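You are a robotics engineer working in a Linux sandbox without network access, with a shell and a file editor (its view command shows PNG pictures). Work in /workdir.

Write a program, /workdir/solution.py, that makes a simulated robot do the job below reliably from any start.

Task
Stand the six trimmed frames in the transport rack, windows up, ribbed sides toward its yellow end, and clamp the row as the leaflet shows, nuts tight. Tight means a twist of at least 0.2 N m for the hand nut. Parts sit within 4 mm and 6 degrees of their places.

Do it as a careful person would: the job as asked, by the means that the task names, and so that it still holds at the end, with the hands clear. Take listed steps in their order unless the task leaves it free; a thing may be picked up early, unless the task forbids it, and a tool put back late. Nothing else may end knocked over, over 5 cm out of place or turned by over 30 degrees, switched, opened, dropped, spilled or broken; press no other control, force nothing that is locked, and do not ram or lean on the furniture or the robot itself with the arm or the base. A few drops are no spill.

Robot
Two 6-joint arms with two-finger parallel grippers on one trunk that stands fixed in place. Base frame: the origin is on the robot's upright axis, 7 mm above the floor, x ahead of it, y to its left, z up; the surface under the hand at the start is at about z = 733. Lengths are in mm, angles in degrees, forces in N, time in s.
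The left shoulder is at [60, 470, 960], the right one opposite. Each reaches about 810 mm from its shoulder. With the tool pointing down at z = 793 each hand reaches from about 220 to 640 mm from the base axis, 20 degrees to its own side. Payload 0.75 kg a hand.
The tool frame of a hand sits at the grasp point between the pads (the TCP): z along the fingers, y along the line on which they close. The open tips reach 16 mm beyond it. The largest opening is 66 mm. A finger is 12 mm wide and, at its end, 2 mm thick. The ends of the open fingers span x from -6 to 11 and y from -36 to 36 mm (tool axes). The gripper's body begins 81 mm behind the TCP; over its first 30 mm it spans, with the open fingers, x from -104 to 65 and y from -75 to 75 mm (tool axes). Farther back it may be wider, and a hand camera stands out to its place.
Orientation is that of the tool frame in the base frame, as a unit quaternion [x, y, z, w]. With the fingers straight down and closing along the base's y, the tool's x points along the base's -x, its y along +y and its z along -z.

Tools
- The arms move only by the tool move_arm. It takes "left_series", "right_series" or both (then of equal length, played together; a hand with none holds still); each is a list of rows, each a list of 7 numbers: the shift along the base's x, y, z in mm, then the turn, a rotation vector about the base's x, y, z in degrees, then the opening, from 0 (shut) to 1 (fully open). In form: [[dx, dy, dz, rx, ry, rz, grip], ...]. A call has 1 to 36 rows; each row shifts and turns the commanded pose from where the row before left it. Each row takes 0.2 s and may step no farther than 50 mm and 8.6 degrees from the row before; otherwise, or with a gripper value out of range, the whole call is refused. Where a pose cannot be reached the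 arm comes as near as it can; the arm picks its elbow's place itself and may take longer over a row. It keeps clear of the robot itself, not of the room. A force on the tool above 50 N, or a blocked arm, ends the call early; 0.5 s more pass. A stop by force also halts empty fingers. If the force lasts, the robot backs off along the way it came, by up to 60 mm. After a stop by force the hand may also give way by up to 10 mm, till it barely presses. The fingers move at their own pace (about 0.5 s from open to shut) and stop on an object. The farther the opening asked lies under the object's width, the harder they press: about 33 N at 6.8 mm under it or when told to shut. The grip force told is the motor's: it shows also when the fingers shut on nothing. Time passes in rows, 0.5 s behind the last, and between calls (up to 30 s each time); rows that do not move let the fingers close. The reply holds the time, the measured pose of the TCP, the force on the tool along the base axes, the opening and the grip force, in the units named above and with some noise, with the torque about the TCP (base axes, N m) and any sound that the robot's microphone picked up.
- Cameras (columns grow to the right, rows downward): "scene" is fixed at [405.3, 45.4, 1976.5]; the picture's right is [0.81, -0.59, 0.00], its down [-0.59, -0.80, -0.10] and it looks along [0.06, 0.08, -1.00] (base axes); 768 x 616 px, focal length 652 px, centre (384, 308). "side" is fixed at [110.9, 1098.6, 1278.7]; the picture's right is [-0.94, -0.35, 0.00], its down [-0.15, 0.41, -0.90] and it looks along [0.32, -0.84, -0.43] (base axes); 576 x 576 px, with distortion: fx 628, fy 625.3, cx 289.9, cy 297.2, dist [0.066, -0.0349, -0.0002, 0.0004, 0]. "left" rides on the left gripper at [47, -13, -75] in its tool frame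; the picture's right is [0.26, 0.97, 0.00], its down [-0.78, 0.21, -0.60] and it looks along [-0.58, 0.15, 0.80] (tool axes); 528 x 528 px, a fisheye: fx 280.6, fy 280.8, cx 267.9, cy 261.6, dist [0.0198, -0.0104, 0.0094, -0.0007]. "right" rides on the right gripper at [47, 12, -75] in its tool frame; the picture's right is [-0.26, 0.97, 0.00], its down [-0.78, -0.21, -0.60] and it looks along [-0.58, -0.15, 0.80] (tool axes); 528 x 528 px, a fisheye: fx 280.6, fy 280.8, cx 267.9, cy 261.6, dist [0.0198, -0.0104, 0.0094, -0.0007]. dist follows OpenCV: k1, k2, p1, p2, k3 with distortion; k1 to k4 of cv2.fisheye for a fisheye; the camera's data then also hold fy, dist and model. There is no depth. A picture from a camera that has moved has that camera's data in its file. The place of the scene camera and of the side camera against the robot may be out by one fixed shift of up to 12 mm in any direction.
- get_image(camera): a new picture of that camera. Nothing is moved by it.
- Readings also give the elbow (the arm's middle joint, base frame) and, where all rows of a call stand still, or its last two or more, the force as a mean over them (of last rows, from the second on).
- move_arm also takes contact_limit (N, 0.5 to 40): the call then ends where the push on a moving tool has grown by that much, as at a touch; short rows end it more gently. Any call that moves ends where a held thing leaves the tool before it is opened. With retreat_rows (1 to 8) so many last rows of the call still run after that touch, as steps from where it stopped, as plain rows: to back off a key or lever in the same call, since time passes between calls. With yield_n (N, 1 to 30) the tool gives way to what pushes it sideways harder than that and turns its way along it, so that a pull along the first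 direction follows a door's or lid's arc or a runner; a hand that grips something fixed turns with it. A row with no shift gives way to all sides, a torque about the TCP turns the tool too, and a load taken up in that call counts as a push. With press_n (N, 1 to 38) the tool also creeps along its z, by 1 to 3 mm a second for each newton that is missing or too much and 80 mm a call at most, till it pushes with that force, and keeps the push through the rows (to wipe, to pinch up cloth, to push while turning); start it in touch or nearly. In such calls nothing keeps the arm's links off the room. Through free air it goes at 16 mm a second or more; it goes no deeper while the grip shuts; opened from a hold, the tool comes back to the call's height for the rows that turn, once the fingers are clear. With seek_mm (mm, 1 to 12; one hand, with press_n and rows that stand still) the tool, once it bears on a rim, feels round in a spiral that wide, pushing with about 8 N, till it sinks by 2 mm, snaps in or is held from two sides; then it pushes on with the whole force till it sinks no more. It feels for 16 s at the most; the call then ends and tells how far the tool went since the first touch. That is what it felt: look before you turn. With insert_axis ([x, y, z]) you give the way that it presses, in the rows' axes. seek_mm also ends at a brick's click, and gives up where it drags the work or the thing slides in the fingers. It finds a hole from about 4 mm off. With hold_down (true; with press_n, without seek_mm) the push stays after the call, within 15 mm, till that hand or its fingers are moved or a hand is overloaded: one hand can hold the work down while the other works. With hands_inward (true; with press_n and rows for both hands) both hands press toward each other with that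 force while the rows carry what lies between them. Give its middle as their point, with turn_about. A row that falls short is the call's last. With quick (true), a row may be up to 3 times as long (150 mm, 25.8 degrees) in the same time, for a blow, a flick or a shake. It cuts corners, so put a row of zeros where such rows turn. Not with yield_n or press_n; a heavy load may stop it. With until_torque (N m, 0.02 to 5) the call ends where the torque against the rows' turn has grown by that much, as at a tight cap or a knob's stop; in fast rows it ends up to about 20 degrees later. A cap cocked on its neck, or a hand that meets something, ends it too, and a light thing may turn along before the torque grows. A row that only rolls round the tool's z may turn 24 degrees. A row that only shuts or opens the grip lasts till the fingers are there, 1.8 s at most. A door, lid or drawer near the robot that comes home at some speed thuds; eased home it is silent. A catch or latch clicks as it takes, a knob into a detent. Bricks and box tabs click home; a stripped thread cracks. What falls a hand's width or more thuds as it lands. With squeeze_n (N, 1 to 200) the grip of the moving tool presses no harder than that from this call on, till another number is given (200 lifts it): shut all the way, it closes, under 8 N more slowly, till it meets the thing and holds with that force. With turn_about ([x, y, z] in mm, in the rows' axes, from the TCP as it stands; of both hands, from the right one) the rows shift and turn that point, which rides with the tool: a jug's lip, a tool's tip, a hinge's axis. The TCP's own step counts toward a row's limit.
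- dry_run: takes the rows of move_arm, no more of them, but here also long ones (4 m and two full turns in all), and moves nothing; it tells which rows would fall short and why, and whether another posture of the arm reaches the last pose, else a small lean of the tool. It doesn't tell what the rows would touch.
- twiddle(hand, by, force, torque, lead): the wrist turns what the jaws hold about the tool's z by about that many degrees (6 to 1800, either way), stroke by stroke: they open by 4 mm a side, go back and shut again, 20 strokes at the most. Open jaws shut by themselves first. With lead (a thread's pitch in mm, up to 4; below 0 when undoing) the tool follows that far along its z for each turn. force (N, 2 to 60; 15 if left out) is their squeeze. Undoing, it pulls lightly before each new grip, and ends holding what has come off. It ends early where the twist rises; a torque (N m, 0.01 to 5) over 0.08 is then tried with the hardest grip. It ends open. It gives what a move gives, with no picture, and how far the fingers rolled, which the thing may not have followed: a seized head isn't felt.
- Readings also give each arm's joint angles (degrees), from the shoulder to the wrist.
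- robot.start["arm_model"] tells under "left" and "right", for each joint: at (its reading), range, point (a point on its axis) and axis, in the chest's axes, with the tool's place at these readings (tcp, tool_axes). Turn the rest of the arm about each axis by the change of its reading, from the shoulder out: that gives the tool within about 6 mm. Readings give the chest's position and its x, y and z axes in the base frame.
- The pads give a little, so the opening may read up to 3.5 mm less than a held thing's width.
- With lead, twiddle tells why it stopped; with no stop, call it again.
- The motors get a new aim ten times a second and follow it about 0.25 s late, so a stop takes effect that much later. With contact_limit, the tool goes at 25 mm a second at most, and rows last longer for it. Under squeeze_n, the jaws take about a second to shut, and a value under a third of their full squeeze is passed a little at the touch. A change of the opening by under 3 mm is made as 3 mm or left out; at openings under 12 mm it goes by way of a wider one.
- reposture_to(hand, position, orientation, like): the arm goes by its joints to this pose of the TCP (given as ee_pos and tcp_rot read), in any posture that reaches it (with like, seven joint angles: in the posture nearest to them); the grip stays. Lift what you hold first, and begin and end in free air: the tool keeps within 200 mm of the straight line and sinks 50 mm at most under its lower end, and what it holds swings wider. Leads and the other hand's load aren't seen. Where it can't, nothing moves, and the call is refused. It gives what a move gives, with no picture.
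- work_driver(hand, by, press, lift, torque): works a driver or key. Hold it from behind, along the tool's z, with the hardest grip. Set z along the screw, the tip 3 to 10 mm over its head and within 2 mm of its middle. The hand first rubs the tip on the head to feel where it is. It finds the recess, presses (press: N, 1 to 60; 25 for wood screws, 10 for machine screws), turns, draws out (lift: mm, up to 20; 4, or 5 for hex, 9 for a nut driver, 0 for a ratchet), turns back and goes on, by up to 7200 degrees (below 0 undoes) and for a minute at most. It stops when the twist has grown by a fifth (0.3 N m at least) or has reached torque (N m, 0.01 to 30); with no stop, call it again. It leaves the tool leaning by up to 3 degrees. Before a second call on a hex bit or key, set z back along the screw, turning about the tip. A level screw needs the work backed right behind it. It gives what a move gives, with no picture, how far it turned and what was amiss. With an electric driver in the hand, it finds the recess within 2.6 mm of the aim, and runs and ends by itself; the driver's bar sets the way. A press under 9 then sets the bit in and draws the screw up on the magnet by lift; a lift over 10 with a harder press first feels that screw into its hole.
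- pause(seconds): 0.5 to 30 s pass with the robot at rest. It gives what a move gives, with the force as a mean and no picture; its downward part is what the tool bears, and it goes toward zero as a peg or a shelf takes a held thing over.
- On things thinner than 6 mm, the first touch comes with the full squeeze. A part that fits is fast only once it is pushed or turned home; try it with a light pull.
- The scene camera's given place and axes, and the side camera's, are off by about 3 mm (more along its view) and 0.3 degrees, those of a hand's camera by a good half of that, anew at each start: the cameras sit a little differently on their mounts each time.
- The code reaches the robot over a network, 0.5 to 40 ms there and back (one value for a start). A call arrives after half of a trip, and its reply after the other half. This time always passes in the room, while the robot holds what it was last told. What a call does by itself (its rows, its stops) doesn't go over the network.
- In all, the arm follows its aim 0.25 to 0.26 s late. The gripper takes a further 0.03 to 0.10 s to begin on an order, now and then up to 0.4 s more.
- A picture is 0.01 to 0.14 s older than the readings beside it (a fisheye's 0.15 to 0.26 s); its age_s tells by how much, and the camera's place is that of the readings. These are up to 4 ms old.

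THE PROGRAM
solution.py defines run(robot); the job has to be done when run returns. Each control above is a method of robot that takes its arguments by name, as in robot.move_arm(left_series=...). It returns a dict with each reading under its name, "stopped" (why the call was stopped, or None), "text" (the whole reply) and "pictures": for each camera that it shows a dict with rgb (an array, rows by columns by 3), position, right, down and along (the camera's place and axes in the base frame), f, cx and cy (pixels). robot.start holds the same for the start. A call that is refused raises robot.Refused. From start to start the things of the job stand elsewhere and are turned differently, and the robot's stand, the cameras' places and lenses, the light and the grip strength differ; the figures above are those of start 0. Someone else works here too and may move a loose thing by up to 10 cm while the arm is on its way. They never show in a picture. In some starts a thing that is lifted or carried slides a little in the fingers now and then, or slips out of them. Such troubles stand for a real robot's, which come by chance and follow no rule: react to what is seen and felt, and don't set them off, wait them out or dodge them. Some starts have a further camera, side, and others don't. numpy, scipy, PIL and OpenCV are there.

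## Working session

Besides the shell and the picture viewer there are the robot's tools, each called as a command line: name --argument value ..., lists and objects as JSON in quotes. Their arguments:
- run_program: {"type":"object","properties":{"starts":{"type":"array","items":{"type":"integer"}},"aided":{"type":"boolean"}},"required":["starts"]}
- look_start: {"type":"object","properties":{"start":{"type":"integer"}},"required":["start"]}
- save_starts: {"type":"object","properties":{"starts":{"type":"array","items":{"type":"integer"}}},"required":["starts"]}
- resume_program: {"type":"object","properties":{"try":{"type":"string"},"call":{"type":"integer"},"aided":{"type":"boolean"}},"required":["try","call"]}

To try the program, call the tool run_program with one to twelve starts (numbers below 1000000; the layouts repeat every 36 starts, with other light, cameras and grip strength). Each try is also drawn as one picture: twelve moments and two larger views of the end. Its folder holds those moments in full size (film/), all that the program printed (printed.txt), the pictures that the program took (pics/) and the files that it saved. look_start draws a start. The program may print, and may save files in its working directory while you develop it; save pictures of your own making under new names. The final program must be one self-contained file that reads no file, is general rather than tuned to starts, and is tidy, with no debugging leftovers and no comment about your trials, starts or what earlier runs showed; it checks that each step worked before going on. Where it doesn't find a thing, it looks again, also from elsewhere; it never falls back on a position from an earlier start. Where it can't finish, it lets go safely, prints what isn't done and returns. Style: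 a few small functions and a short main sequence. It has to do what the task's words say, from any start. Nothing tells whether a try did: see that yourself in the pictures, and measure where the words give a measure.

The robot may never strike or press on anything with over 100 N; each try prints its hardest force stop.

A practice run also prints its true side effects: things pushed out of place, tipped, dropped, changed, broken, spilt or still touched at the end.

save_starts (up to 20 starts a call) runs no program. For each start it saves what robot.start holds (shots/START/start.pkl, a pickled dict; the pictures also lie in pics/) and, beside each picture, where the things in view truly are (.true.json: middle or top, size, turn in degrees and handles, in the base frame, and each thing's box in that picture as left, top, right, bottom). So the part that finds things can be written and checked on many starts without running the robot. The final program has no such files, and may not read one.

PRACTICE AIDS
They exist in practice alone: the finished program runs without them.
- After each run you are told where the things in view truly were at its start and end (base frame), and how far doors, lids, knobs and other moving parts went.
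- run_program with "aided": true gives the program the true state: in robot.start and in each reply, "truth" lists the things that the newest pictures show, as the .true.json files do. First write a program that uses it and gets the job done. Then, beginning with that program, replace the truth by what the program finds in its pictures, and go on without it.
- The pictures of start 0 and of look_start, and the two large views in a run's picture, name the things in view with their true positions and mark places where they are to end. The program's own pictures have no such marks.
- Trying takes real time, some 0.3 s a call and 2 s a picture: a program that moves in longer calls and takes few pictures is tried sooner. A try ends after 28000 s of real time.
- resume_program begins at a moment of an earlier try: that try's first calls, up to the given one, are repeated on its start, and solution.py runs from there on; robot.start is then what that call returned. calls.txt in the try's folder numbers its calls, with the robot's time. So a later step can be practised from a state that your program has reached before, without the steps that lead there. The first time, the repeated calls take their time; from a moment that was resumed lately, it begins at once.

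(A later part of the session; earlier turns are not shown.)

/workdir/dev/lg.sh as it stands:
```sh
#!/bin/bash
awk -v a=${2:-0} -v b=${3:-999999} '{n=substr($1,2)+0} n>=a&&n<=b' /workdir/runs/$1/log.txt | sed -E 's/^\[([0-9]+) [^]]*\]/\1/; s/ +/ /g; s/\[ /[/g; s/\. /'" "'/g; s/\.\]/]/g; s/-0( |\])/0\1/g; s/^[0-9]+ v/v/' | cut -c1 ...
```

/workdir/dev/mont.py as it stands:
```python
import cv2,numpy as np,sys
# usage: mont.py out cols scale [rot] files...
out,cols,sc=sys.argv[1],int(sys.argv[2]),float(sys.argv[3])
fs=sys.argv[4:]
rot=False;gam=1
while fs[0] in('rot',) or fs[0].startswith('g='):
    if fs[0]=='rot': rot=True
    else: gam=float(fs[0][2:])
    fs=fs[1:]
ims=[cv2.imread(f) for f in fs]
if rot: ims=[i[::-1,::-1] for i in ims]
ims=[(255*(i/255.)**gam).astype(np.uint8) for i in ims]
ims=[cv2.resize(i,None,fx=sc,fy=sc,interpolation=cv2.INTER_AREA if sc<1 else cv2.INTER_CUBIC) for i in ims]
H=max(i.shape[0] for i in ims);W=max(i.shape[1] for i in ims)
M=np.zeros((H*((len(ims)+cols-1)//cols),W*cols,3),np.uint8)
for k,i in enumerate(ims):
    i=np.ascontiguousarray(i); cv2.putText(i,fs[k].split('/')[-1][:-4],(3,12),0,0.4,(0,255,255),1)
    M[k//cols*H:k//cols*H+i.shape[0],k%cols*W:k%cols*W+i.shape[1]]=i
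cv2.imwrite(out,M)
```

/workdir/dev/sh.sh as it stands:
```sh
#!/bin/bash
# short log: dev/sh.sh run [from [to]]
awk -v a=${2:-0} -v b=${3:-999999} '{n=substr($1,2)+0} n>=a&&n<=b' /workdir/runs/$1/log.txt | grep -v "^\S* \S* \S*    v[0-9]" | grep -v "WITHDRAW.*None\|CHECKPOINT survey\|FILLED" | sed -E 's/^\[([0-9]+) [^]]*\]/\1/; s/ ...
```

View /tmp/m.png

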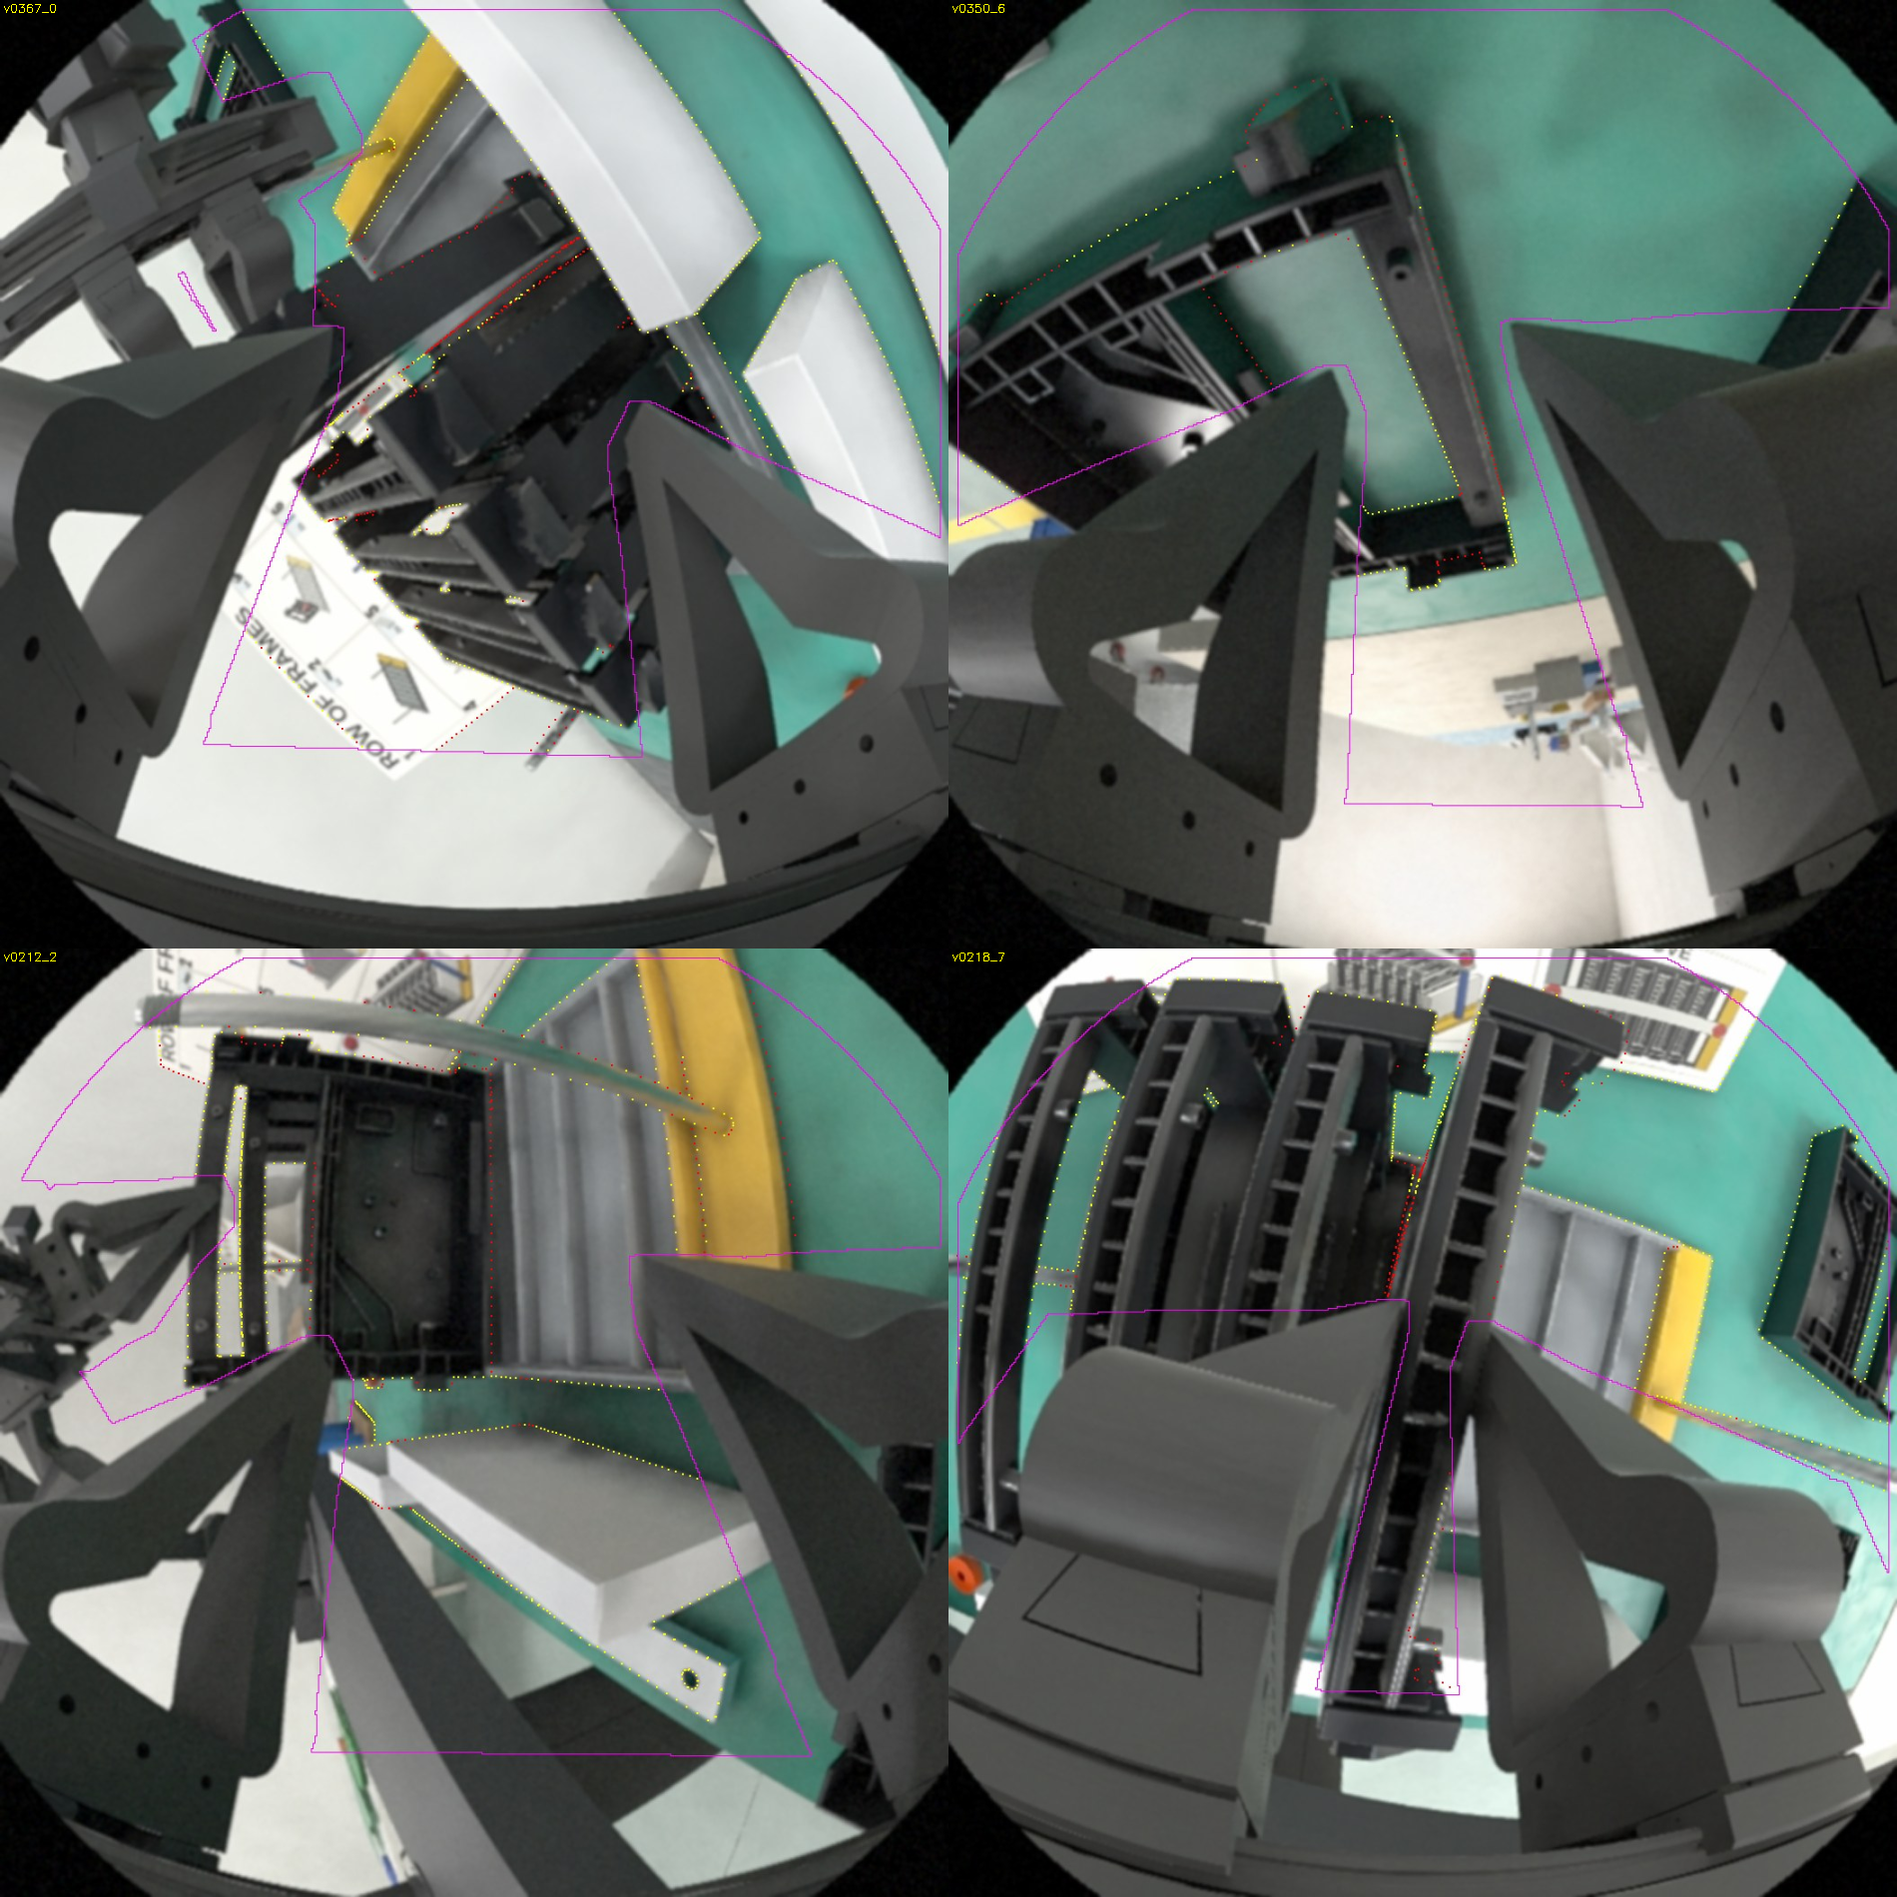

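```bash
cd /workdir; W=130 dev/sh.sh 025_start5 | grep -n "" | sed -n '/tube/,$p' | head -48 | cut -d: -f2-; grep -n "CHECKPOINT ('tube\|CHECKPOINT ('nut\|CHECKPOINT ('bar\|CHECKPOINT tigh" runs/025_start9/log.txt runs/025_start0/log.txt | cut -c1-100
```

```text
1643 CHECKPOINT ('tube', -168.0)
1646 TAKE tube [359 255 833] left at[0 0 68] z[0.4 -0.3 -0.9] y[0.6 0.8 0 ] c0.5 [35 -6 134 3 23 -5]
1659 taken open 18.2 off [0.9 0.2 1.5] [0.3 0.1 -0.3]
1659 INSERT left [38 28 84 -6 38 12]
1.6 
1698 sits False [-168.2 0.2 85.1] true [-168 1 91] 0 -5.0
1698 TROUBLE a tube does not sit in its place @ assemble fill
1752 FOUND ra8/0 fr7/0 fr7/0 fr8/0 fr6/0 pa8/0 pa8/0 fr7/0 fr8/0 le20/0 ba8/0 tu7/0 tu8/0 bo8/0 nu8/0 nu7/0
1752 CHECKPOINT ('tube', -168.0)
1755 TAKE tube [521 126 837] left at[0 0 68] z[0.6 -0.3 -0.8] y[0.5 0.9 0 ] c0.8 [39 24 94 -16 22 22]
1769 taken open 17.7 off [-0.3 0.5 0.3] [-0.1 0.5 -0.4]
1769 INSERT left [39 25 94 -15 23 21]
149.9 149.3 149.5 149.6 148.2 147.8 148.6 148.7 148.9 148.0 148.1 146.9 148.7 148.9 148.8 148.8 148.3 148.2 147.2 146.7 146.6 
2036 TROUBLE a tube does not go in @ assemble fill insert
2036 WITHDRAW left tube
2044 EXCHANGE ('table', 2.7, [442.0, 314.0, 823.0], 'left at[-5 6 64] z[0.5 0.9 -0.1] y[-0.9 0.5 0 ] c0.0', 'left at[0 0 68] z[0 0
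2108 FOUND ra? fr28/27 fr18/23 fr40/27 fr48/28 pa? pa57/0 fr? fr? le20/0 ba8/0 tu7/0 tu8/0 bo8/0 nu8/0 nu7/0
2108 CHECKPOINT ('tube', -168.0)
2113 TAKE tube [442 314 823] left at[0 0 68] z[0.5 -0.2 -0.9] y[0.4 0.9 0 ] c0.6 [22 2 126 -1 22 1]
2126 taken open 18.2 off [-1.4 0.4 0.9] [0.1 0 -0.1]
2126 INSERT left [38 28 84 -7 38 13]
149.3 149.0 147.8 148.2 147.0 147.7 148.1 148.4 147.9 145.9 147.1 148.0 148.2 147.9 148.3 148.2 146.4 147.0 146.1 146.0 146.2 
2379 TROUBLE a tube does not go in @ assemble fill insert
2379 WITHDRAW left tube
2389 EXCHANGE ('table', 2.6, [369.0, 547.0, 823.0], 'left at[1 0 67] z[-0.2 -0.9 -0.3] y[1 -0.2 0 ] c0.0', 'left at[0 0 68] z[0 0 
2454 FOUND ra? fr31/26 fr20/23 fr41/27 fr47/28 pa? pa55/0 fr? fr? le21/0 ba8/0 tu7/0 tu7/0 bo8/0 nu8/0 nu7/0
2454 CHECKPOINT ('tube', -168.0)
2458 TAKE tube [367 314 833] left at[0 0 68] z[0.4 -0.3 -0.9] y[0.5 0.8 0 ] c0.3 [24 -11 138 11 23 -18]
2471 taken open 17.7 off [-1.2 0.5 0.3] [0.1 0.6 -0.2]
2471 INSERT left [36 27 85 6 39 -11]
149.6 149.1 150.5 149.0 147.6 146.5 145.8 147.4 147.9 92.6 147.3 146.2 145.7 147.3 the 
2675 WITHDRAW left tube
2684 EXCHANGE ('table', 2.6, [474.0, 351.0, 823.0], 'left at[1 0 67] z[-0.2 -0.8 -0.5] y[1 -0.2 0 ] c0.0', 'left at[0 0 68] z[0 0 
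2751 FOUND ra? fr33/27 fr22/24 fr43/27 fr49/28 pa? pa55/0 fr? fr? le21/0 ba7/0 tu7/0 tu7/0 bo8/0 nu7/0 nu7/0
2751 CHECKPOINT ('tube', -168.0)
2756 TAKE tube [472 349 823] left at[0 0 68] z[0.5 -0.2 -0.9] y[0.4 0.9 0 ] c0.3 [15 5 122 9 23 -15]
2769 taken open 18.2 off [-0.9 0.2 0.6] [0.2 0.1 -0.2]
2769 INSERT left [36 27 85 7 38 -12]
148.2 148.0 147.1 147.0 145.6 147.8 92.5 149.1 147.7 148.7 147.4 147.1 147.0 146.2 the 
2961 WITHDRAW left tube
2970 EXCHANGE ('table', 2.6, [447.0, 355.0, 823.0], 'left at[0 1 68] z[0 -0.9 -0.5] y[1 0 0] c0.0', 'left at[0 0 68] z[0 0 -1] y[0
3033 FOUND ra? fr35/27 fr23/24 fr45/28 fr50/28 pa? pa53/0 fr? fr? le21/0 ba7/0 tu7/0 tu7/0 bo8/0 nu8/0 nu7/0
3033 CHECKPOINT ('tube', -168.0)
3037 TAKE tube [446 350 823] left at[0 0 68] z[0.5 -0.2 -0.9] y[0.4 0.9 0 ] c0.3 [16 1 127 6 22 -9]
3051 taken open 18.7 off [0.4 0.2 1.9] [-0.1 0 0.5]
3051 INSERT left [35 27 85 7 38 -14]
148.2 148.3 147.5 147.6 92.2 93.1 142.1 148.0 146.9 147.5 147.2 147.0 148.2 147.6 the 
3254 WITHDRAW left tube
runs/025_start9/log.txt:264:[821 1558s 1080/1508] CHECKPOINT ('tube', -168.0)
runs/025_start9/log.txt:281:[883 1679s 1166/1603] CHECKPOINT ('tube', 168.0)
runs/025_start9/log.txt:310:[999 1887s 1361/1808] CHECKPOINT ('bar', 0.0)
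runs/025_start9/log.txt:342:[1090 2049s 1484/1961] CHECKPOINT ('nut', -168.0)
runs/025_start9/log.txt:381:[1204 2225s 1635/2128] CHECKPOINT ('nut', 168.0)
runs/025_start9/log.txt:429:[1345 2451s 1789/2328] CHECKPOINT ('nut', 168.0)
runs/025_start9/log.txt:452:[1392 2558s 1858/2409] CHECKPOINT tighten
runs/025_start9/log.txt:472:[1509 2809s 2158/2735] CHECKPOINT tighten
runs/025_start9/log.txt:480:[1577 2909s 2234/2833] CHECKPOINT tighten
runs/025_start9/log.txt:488:[1643 3009s 2302/2923] CHECKPOINT tighten
runs/025_start9/log.txt:496:[1709 3108s 2372/3017] CHECKPOINT tighten
runs/025_start9/log.txt:504:[1775 3208s 2440/3106] CHECKPOINT tighten
runs/025_start0/log.txt:341:[1140 2038s 1522/1998] CHECKPOINT ('tube', -168.0)
runs/025_start0/log.txt:356:[1192 2150s 1600/2083] CHECKPOINT ('tube', 168.0)
runs/025_start0/log.txt:379:[1270 2302s 1717/2210] CHECKPOINT ('bar', 0.0)
runs/025_start0/log.txt:402:[1332 2422s 1793/2308] CHECKPOINT ('nut', -168.0)
runs/025_start0/log.txt:422:[1398 2530s 1868/2390] CHECKPOINT ('nut', 168.0)
runs/025_start0/log.txt:445:[1455 2632s 1948/2483] CHECKPOINT tighten
runs/025_start0/log.txt:467:[1580 2859s 2218/2781] CHECKPOINT tighten
runs/025_start0/log.txt:475:[1647 2958s 2288/2872] CHECKPOINT tighten
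runs/025_start0/log.txt:483:[1713 3058s 2357/2964] CHECKPOINT tighten
runs/025_start0/log.txt:491:[1781 3159s 2422/3051] CHECKPOINT tighten
runs/025_start0/log.txt:499:[1847 3257s 2486/3136] CHECKPOINT tighten
```

```bash
cd /workdir; W=170 dev/lg.sh 025_start5 1643 1830 | sed -E 's/ (le|pa|ba|bo|nu|fr)[0-9]//g'; W=170 dev/lg.sh 025_start9 883 1400 | sed -E 's/ (le|pa|bo|fr|tu)[0-9]//g' | awk 'NR<=110'
```

```text
v1643_6 r ra6 *pa9 d156 moved 0.5 0.7 err [8.4 -0.9 0.1 -0.1 -0.1 -0.2]
1643 sits True [138.2 0.7 57.6] true [139 1 58] 0 0.0
1643 FILLED pad cpu 439 mem 330
1643 CHECKPOINT ('tube', -168.0)
v1646_7 l ra7 tu9 *tu9 d158 moved 0.3 0.1 err [7.7 -0.4 0.3 0 0 119.4]
1646 TAKE tube [359 255 833] left at[0 0 68] z[0.4 -0.3 -0.9] y[0.6 0.8 0 ] c0.5 [35 -6 134 3 23 -5]
v1653_8 l ra6 tu9 *tu9 d193 moved 0.3 0.1 err [7.9 -0.2 0.3 0 0 119.3]
v1659_9 l ra8 tu9 *tu9 d146 moved 1.3 0.3 err [7.3 -0.2 1.1 -0.2 -0.4 119.8]
1659 taken open 18.2 off [0.9 0.2 1.5] [0.3 0.1 -0.3]
1659 INSERT left [38 28 84 -6 38 12]
v1665_0 r ra3 *tu9 d167 moved 0.7 0.1 err [7.1 -0.4 0 -0.2 0 120.9]
v1669_1 r ra7 tu9 *tu9 d165 moved 0.9 0.2 err [8 0.1 0.2 -0.2 -0.4 121 ]
v1671_2 l ra8 *tu9 d146 moved 1.1 0.3 err [7.4 -0.7 0.6 -0.2 0 120.9]
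1686 poke 1.6 [-0.6 1 ]
v1693_3 l ra8 *tu9 d159 moved 4.5 3.7 err [7.4 -2.5 -4.9 -2.2 3.9 124.8]
v1698_4 l ra7 *tu9 d157 moved 1.0 3.7 err [7.5 -1.7 -5.4 -0.2 -0.2 124.8]
1698 sits False [-168.2 0.2 85.1] true [-168 1 91] 0 -5.0
1698 TROUBLE a tube does not sit in its place @ assemble fill
1698 WITHDRAW left None
1699 WITHDRAW right None
1699 CHECKPOINT survey
1752 FOUND ra8/0/0/0/0/0/0/0/0/00/0/0 tu7/0 tu8/0/0/0/0
1752 CHECKPOINT ('tube', -168.0)
v1755_5 l ra6 *tu9 d160 moved 0.2 0.4 err [7.9 -0.5 1.1 -0.2 -0.1 125.4]
1755 TAKE tube [521 126 837] left at[0 0 68] z[0.6 -0.3 -0.8] y[0.5 0.9 0 ] c0.8 [39 24 94 -16 22 22]
v1762_6 l ra7 *tu8 d186 moved 0.2 0.1 err [7.8 -0.7 1.1 -0.2 -0.1 125.5]
v1769_7 l ra8 *tu9 d140 moved 1.2 0.3 err [7.7 -0.3 0.8 -0.3 -0.4 125.5]
1769 taken open 17.7 off [-0.3 0.5 0.3] [-0.1 0.5 -0.4]
1769 INSERT left [39 25 94 -15 23 21]
v1777_8 r ra1 *tu0 d138 moved 0.0 0.0 err [-4.5 3.6 2.4 -5.1 3.8 130.4]
v1777_9 r ra1 *tu8 d145 moved 12.1 5.4 err [6.3 -0.3 6.2 -11.6 1.8 129.9]
v1781_0 r ra2 tu6 *tu9 d196 moved 0.5 0.6 err [6.6 -0.2 5.8 -11.1 2.3 130.1]
v1783_1 l ra1 *tu6 d145 moved 0.4 0.2 err [6.3 0 5.7 -10.9 2.3 130.2]
v1783_2 l ra2 *tu7 d148 moved 4.3 1.1 err [6 0.2 1.6 -9.8 2.2 130.1]
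1793 poke 149.9 [0.3 5.7]
v1796_3 l ra1 *tu7 d147 moved 1.5 0.4 err [9.3 -0.6 1.1 -2.6 2.4 130.2]
1807 poke 149.3 [1.6 5.9]
v1810_4 l ra0 *tu5 d146 moved 1.3 0.6 err [10.9 -2.4 0.7 -5.1 4.8 130.3]
v1810_5 l ra0 *tu7 d143 moved 6.6 5.6 err [6.1 0 1.1 1.4 4.8 129.3]
1816 poke 149.5 [2.5 4.9]
v1819_6 l ra0 *tu6 d142 moved 1.0 0.8 err [9.1 -1 1.5 -3.9 2.9 128.3]
v1819_7 l ra0 *tu7 d140 moved 3.2 2.9 err [7.1 0.1 1.6 -0.7 2.9 129 ]
1826 poke 149.6 [2.1 5.3]
v1829_8 l ra0 *tu5 d140 moved 1.0 0.9 err [9.3 -1.9 0.3 -4.2 2.1 128.1]
v1829_9 l ra0 *tu7 d138 moved 3.9 3.1 err [6.7 -0.3 0.5 -0.5 1.7 129.2]
v0883_2 l ra5 ba9 *tu9 nu8 nu6 d161 moved 0.6 0.2 err [2.6 1.5 0.7 0.1 -0.1 7.2]
883 sits True [-169.6 -0.1 91.2] true [-168 0.3 91 ] 0 -22.0
883 FILLED tube cpu 347 mem 336
883 CHECKPOINT ('tube', 168.0)
v0886_3 l ba8 *tu7 nu9 d154 moved 0.3 0.3 err [2.2 1.4 0 0 0 138.1]
886 EXCHANGE ('air', 2.0, [343.0, -70.0, 987.0], 'left at[0 0 68] z[0.3 -0.6 -0.7] y[-0.1 -0.8 0.6] c0.2', 'right at[0 0 -68] z[0 1 0.2] y[0.9 -0.1 0.5] c0.9')
886 TAKE tube [232 462 833] left at[0 0 68] z[0 0 -1] y[0 1 0] c0.2 [3 -29 147 0 62 4]
v0891_4 l ba9 *tu9 nu7 d205 moved 0.3 0.0 err [2 1.1 0 0 0 138.1]
v0897_5 l ra7 ba9 *tu9 nu7 nu7 d160 moved 1.2 0.3 err [2.2 0.5 0.2 0.1 0.2 137.5]
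897 taken open 18.9 off [-0.1 -0.2 0.8] [-0.2 -0.4 -0.1]
897 EXCHANGE ('air', 1.9, [312.0, 52.0, 1114.0], 'left at[0 0 67] z[0.1 -0.7 -0.7] y[-1 0 -0.1] c0.0', 'right at[0 0 -68] z[-0.2 1 0.1] y[1 0.2 -0.1] c0.9')
898 TAKE tube [311 51 1113] right at[0 0 -68] z[-0.2 1 0.1] y[1 0.2 -0.1] c0.9 [42 21 106 115 70 54]
v0902_6 r ba9 *tu9 nu8 d180 moved 1.6 0.2 err [2.4 1.2 -0.4 -44.3 -0.3 143.2]
v0910_7 r ba9 *tu9 d138 moved 4.7 0.6 err [2.3 4.3 3.1 -44.3 -1.1 143.1]
910 taken open 17.9 off [-3.2 0.1 -3.4] [-0.1 -0.3 0.4]
910 INSERT right [36 24 95 5 21 -7]
v0917_8 l ra7 *tu8 d138 moved 1.9 0.3 err [2.9 1.6 -3.9 1.1 1.2 -138.2]
v0921_9 l ra8 *tu8 d176 moved 0.4 0.1 err [3 1.3 -3.9 1.1 1.4 -138.3]
v0923_0 r ra6 *tu9 d139 moved 0.9 0.2 err [2.4 1.9 -4 1.2 1.6 -138.3]
932 poke 162.6 [-3.2 6.8]
v0935_1 r ra5 *tu9 d138 moved 1.5 0.7 err [1.8 1.6 -4.4 -0.3 1.8 -142.6]
941 poke 173.1 [-0.9 2.2]
v0944_2 r ra7 *tu8 d137 moved 1.0 0.5 err [1.7 1.6 -3.8 -0.1 2 -142.7]
955 poke 162.8 [-3.8 6.6]
v0958_3 r ra5 *tu9 d137 moved 0.9 0.4 err [1.3 2 -4.4 -0.3 1.4 -142.7]
969 poke 163.0 [-3.7 5.8]
v0972_4 r ra7 *tu8 d136 moved 0.9 0.4 err [1.6 1.3 -4.5 -0.1 1.6 -142.9]
989 poke -3.2 [0.3 0 ]
v0995_5 r ra5 *tu9 d151 moved 0.8 1.8 err [2.5 0.5 -1.4 2 1.2 -142.9]
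v0999_6 r ra5 ba9 *tu7 d153 moved 2.7 1.8 err [2.6 0.3 -4.1 0 0 -142.9]
999 sits True [167.9 0 86.6] true [168.3 1.7 91 ] 180 233.0
999 FILLED tube cpu 358 mem 336
999 CHECKPOINT ('bar', 0.0)
v1003_7 r ra4 *ba9 nu7 nu5 d161 moved 0.1 0.0 err [2.6 0 -0.1 0 0 179.7]
1003 TAKE bar [274 16 753] left at[0 0 3] z[0.1 -0.3 -0.9] y[1 0.2 0 ] c1.6 [62 36 100 14 26 -30]
v1010_8 l ra0 *ba9 d142 moved 0.4 0.1 err [2.6 -0.4 -0.1 0 0 179.6]
v1016_9 l ra0 *ba9 d100 moved 1.2 0.9 err [2.7 0.6 1 0.3 -1 -179.7]
1016 taken open 29.8 off [-0.7 -0.1 1.2] [0.4 0.8 -0.2]
1016 INSERT left [41 45 47 13 73 -43]
v1022_0 r ra9 *ba9 nu8 d176 moved 0.8 0.7 err [3.1 1.4 0.3 -1.6 0.5 179.5]
v1027_1 r ra4 *ba8 d215 moved 0.0 0.6 err [3.1 1.5 0.3 -1.9 -0.3 179.5]
v1029_2 l ra5 *ba5 d99 moved 0.1 0.1 err [3.2 1.5 0.3 -1.8 -0.1 179.5]
v1029_3 l ra5 *ba5 d101 moved 5.7 3.8 err [2.5 -3.2 3.3 -0.8 5 178 ]
v1029_4 l ra5 *ba5 d110 moved 17.8 3.9 err [4.4 -15.8 3.8 0.2 4.8 178 ]
1034 poke 18.6 [0.4 0.4]
v1037_5 l ra6 *ba5 d99 moved 0.2 0.1 err [3.1 1.2 1 -1.5 0.1 180 ]
v1037_6 l ra6 *ba4 d97 moved 8.6 8.2 err [0.4 -2.7 8.4 -2.2 11.6 176.2]
v1037_7 l ra6 *ba4 d102 moved 13.1 7.7 err [1.2 -9.3 8.9 -2.3 11 176.5]
1046 poke 21.9 [1 0.7]
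v1049_8 l ra6 *ba5 d99 moved 0.1 0.1 err [3.7 1.6 0.4 1.6 0.6 -179.8]
v1049_9 l ra6 *ba5 d101 moved 7.1 3.9 err [3.7 -4.2 4.7 0 5.2 179.4]
v1049_0 l ra6 *ba4 d100 moved 13.0 10.0 err [0.9 -7.6 9.2 4.9 12.1 175.9]
1060 poke 6.7 [1.7 0.6]
v1063_1 l ra8 *ba5 d99 moved 0.5 1.6 err [2.8 0.8 1.6 -5.9 -3.7 179.2]
v1063_2 l ra7 *ba7 d99 moved 0.2 3.4 err [3 1 0.9 -4 -6.2 179.8]
1072 poke 21.5 [0.2 0.4]
v1075_3 l *ba5 d100 moved 0.3 0.4 err [2.8 1.3 0.3 2 0.9 -179.6]
v1075_4 l *ba5 d103 moved 7.1 2.4 err [2.6 -5.1 2.7 -3.5 2.6 179.1]
v1075_5 l *ba5 d105 moved 15.9 20.5 err [1.5 -11.7 8.8 -29.6 -4.4 -177.2]
1081 poke 1.5 [1.6 1.5]
v1087_6 l ra3 *ba9 d161 moved 1.7 0.5 err [2.4 1.3 1 0.4 0.4 179.9]
v1090_7 r ra3 *ba7 d159 moved 0.5 0.6 err [2.5 0.8 0.9 -0.5 0.1 179.8]
1090 sits True [-0.3 0 171.6] true [0.2 1 171 ] 0 0.0
1090 FILLED bar cpu 387 mem 336
1090 CHECKPOINT ('nut', -168.0)
v1095_8 l *nu7 nu7 d154 moved 0.5 0.1 err [2.9 0.9 -0.1 0 0 -36.8]
1095 TAKE nut [333 344 753] left at[0 0 2] z[0 0 -1] y[0.5 0.9 0 ] c1.1 [25 19 132 0 30 -5]
v1100_9 l ra3 *nu8 nu4 d141 moved 0.2 0.2 err [3.1 0.8 0 0 0 -37 ]
v1106_0 l ra3 *nu9 nu9 d103 moved 3.0 4.4 err [4.4 0.5 -1.8 0.9 -4.8 -37.9]
1106 taken open 28.4 off [1.7 -1 -1.8] [1.5 4.5 -0.1]
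1106 INSERT left [31 25 75 5 79 85]
v1112_1 r ra3 ba9 *nu6 d234 moved 1.5 0.2 err [2.4 2.9 -1.2 1.6 4.1 -37.6]
v1112_2 r ra3 ba9 *nu7 d234 moved 2.2 1.6 err [3.3 3 -0.7 0.5 5.2 -37.8]
v1115_3 r ra1 ba8 *nu9 d178 moved 0.9 1.7 err [3.2 2.3 -0.1 -1.2 4.7 -38 ]
v1117_4 l ra5 ba8 *nu6 nu8 d101 moved 1.5 1.2 err [2.4 1 0 -1.4 3.7 -37.5]
v1117_5 l ra5 ba8 *nu9 nu8 d104 moved 2.6 2.5 err [3 2.7 -2.6 1.3 4.3 -38 ]
1121 poke -0.9 [1.3 0.5]
1127 poke -0.9 [1.5 -0.4]
v1130_6 l ra6 ba8 *nu7 nu8 d103 moved 0.7 0.6 err [3.3 2.2 -3 1.8 3.9 -42 ]
1134 poke -0.2 [0.7 1.6]
v1137_7 l ra4 ba8 *nu8 nu8 d103 moved 0.3 0.4 err [2.8 2.8 -2.2 1.6 4 -42.2]
1146 poke 0.0 [1.4 1.3]
v1149_8 l ra8 ba8 *nu7 nu8 d103 moved 0.1 0.2 err [2.8 2.3 -2 1.1 3.8 -43 ]
1154 poke -0.1 [0.6 0.7]
v1157_9 l ra5 ba8 *nu7 nu8 d103 moved 0.2 0.2 err [3 2.1 -2.2 1.3 3.9 -43.2]
1164 poke -1.7 [1.7 -0.4]
v1167_0 l ra8 ba8 *nu5 nu8 d103 moved 0.5 0.2 err [3.2 3 -2.6 2.8 11.9 -46 ]
v1167_1 l ra9 ba8 *nu8 nu8 d99 moved 3.7 12.8 err [2.3 1.2 0.6 15.8 11.9 -44.6]
1171 poke 2.3 [0.6 0.3]
v1174_2 l ra9 ba9 *nu9 nu8 d99 moved 0.2 0.9 err [1.9 1.5 -0.3 1.3 2.3 -45.7]
1177 poke 1.1 [1.3 -0.3]
v1181_3 r ra7 ba9 *nu5 d209 moved 0.3 0.3 err [2.5 1.5 -0.1 2.3 9 -47.7]
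v1181_4 r ra7 ba9 *nu8 d209 moved 0.8 5.3 err [2.7 1.8 0.3 7.1 7.2 -47.1]
v1184_5 r ra4 ba8 *nu6 nu9 d218 moved 1.3 0.5 err [1.9 1.1 1 7.6 7.4 -47.2]
v1184_6 r ra4 ba8 *nu6 nu9 d219 moved 0.9 1.1 err [2 2 0.8 8.2 7.3 -46.9]
v1184_7 r ra4 ba8 *nu8 nu9 d215 moved 3.9 2.2 err [1.7 -1.7 1.7 9.1 6.2 -46.8]
v1186_8 l ra9 ba9 *nu9 nu8 d98 moved 2.9 2.3 err [2.7 0.9 1.1 9.9 4 -46.4]
1190 poke 3.0 [1.2 1.2]
1194 poke -0.3 [-0.1 0.3]
v1201_9 l ra6 ba8 *nu7 nu8 d153 moved 0.9 0.6 err [2.4 1.3 0.1 -0.3 0.5 -12.8]
v1204_0 r ba9 *nu8 d154 moved 0.2 0.7 err [2.5 1.2 0.2 0.1 0 -12.9]
1204 sits True [-169.1 -0.1 194.7] true [-168.2 -0.7 195 ] 0 -32.0
1204 FILLED nut cpu 404 mem 336
1204 CHECKPOINT ('nut', 168.0)
v1207_1 l *nu7 d184 moved 0.3 0.1 err [1.8 0 0 0 0 118.5]
1207 EXCHANGE ('table', 4.8, [323.0, -34.0, 753.0], 'left at[0 0 2] z[0.1 -0.1 -1 ] y[0.8 0.6 0 ] c1.4', 'right at[0 0 3] z[0.4 0.1 -0.9] y[-0.2 1 0 ] c0.8')
1207 TAKE nut [224 283 753] left at[0 0 2] z[-0.1 0 -1 ] y[0.1 -1 0 ] c1.4 [45 15 141 8 28 -135]
v1213_2 l *nu8 d143 moved 0.4 0.0 err [1.8 -0.4 0 0 0 118.6]
v1219_3 l *nu8 d104 moved 2.9 5.7 err [-0.6 -1.3 -2 2.9 6 118.4]
1219 taken open 28.7 off [0.9 0 -1.7] [2.4 5.3 -0.2]
```

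```bash
cd /workdir; W=200 dev/sh.sh 025_start9 1392 1720 | grep -v FOUND;  W=200 dev/sh.sh 025_start0 1455 1790 | grep -v FOUND; sed -n '1445,1456p' runs/025_start9/calls.txt | cut -c1-300; grep -n "torque" dev/exp_nut.py | head
```

```text
1392 sits True [167.2 -0.2 195.5] true [168 -0.3 195 ] 180 235.0
1392 CHECKPOINT tighten
193.2 192.1 191.0 189.9 188.9 187.8 
1451 REPLY {'stopped': 'stopped in row 11 (left hand): the held thing left the tool; the commanded pose is now the measured one'}
1453 TROUBLE stopped in row 11 (left hand): the held thing left the tool; the commanded pose is now the measured one @ assemble tighten turn_nut follow play
1509 CHECKPOINT tighten
1519 REPLY {'stopped': 'stopped in row 17 (left hand): the held thing left the tool; the commanded pose is now the measured one'}
1521 TROUBLE stopped in row 17 (left hand): the held thing left the tool; the commanded pose is now the measured one @ assemble tighten turn_nut follow play
1577 CHECKPOINT tighten
1585 REPLY {'stopped': 'stopped in row 19 (left hand): the held thing left the tool; the commanded pose is now the measured one'}
1587 TROUBLE stopped in row 19 (left hand): the held thing left the tool; the commanded pose is now the measured one @ assemble tighten turn_nut follow play
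1643 CHECKPOINT tighten
1651 REPLY {'stopped': 'stopped in row 18 (left hand): the held thing left the tool; the commanded pose is now the measured one'}
1653 TROUBLE stopped in row 18 (left hand): the held thing left the tool; the commanded pose is now the measured one @ assemble tighten turn_nut follow play
1709 CHECKPOINT tighten
1717 REPLY {'stopped': 'stopped in row 19 (left hand): the held thing left the tool; the commanded pose is now the measured one'}
1719 TROUBLE stopped in row 19 (left hand): the held thing left the tool; the commanded pose is now the measured one @ assemble tighten turn_nut follow play
1455 sits True [168.3 1.1 195.4] true [168.1 0.9 195 ] 0 -47.0
1455 CHECKPOINT tighten
193.7 192.9 192.0 190.9 189.7 188.6 187.4 
1522 REPLY {'stopped': 'stopped in row 15 (left hand): the held thing left the tool; the commanded pose is now the measured one'}
1524 TROUBLE stopped in row 15 (left hand): the held thing left the tool; the commanded pose is now the measured one @ assemble tighten turn_nut follow play
1580 CHECKPOINT tighten
1589 REPLY {'stopped': 'stopped in row 13 (left hand): the held thing left the tool; the commanded pose is now the measured one'}
1591 TROUBLE stopped in row 13 (left hand): the held thing left the tool; the commanded pose is now the measured one @ assemble tighten turn_nut follow play
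1647 CHECKPOINT tighten
1655 REPLY {'stopped': 'stopped in row 12 (left hand): the held thing left the tool; the commanded pose is now the measured one'}
1657 TROUBLE stopped in row 12 (left hand): the held thing left the tool; the commanded pose is now the measured one @ assemble tighten turn_nut follow play
1713 CHECKPOINT tighten
1723 REPLY {'stopped': 'stopped in row 14 (left hand): the held thing left the tool; the commanded pose is now the measured one'}
1725 TROUBLE stopped in row 14 (left hand): the held thing left the tool; the commanded pose is now the measured one @ assemble tighten turn_nut follow play
1781 CHECKPOINT tighten
1789 REPLY {'stopped': 'stopped in row 13 (left hand): the held thing left the tool; the commanded pose is now the measured one'}
1445 2731.3 s move_arm
1446 2732.3 s pause
1447 2732.4 s get_image
1448 2734.1 s move_arm
1449 2735.6 s move_arm
1450 2743.4 s move_arm
1451 2746.4 s move_arm
1452 2747.1 s reposture_to
1453 2747.8 s reposture_to
1454 2749.4 s move_arm
1455 2752.3 s move_arm
1456 2756.9 s move_arm
20:    log(tag,pic and list({k:v for k,v in t.items() if k not in('box','name','size','foot_top_z')}.values()),[t['yaw'] for t in Dev.truth if 'rack' in t['name']],'miss',arm.read-arm.wanted,'lag',spin_of(arm.fk(arm.read)@inv(arm.fk(arm.wanted)))[2].round(2),'open',arm.opening,'T',arm.torque[2])
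54:            try: arm.follow(P,40,until_torque=.3)
59:                if i%3 and arm.torque[2]<.14: continue
60:                arm.follow([q],40); nut_truth(arm,('slow',i),abs(arm.torque[2])>.15)
61:                n=globals().get('N',0)+(arm.torque[2]>.3); globals()['N']=n
```

```bash
cd /workdir/runs/025_start9; ls v11*.jpg v12*.jpg v13*.jpg v14*.jpg | tr '\n' ' '; python3 ../../dev/mont.py /tmp/m.png 2 0.8 v1167_0.jpg v1181_3.jpg v0102_2.jpg v1029_2.jpg
```

```text
v1167_0.jpg v1181_3.jpg v1246_0.jpg v1246_9.jpg v1248_2.jpg v1266_9.jpg v1286_4.jpg v1286_5.jpg v1286_6.jpg v1290_7.jpg v1290_8.jpg v1290_9.jpg v1366_7.jpg v1371_9.jpg ls: cannot access 'v14*.jpg': No such file or directory
```

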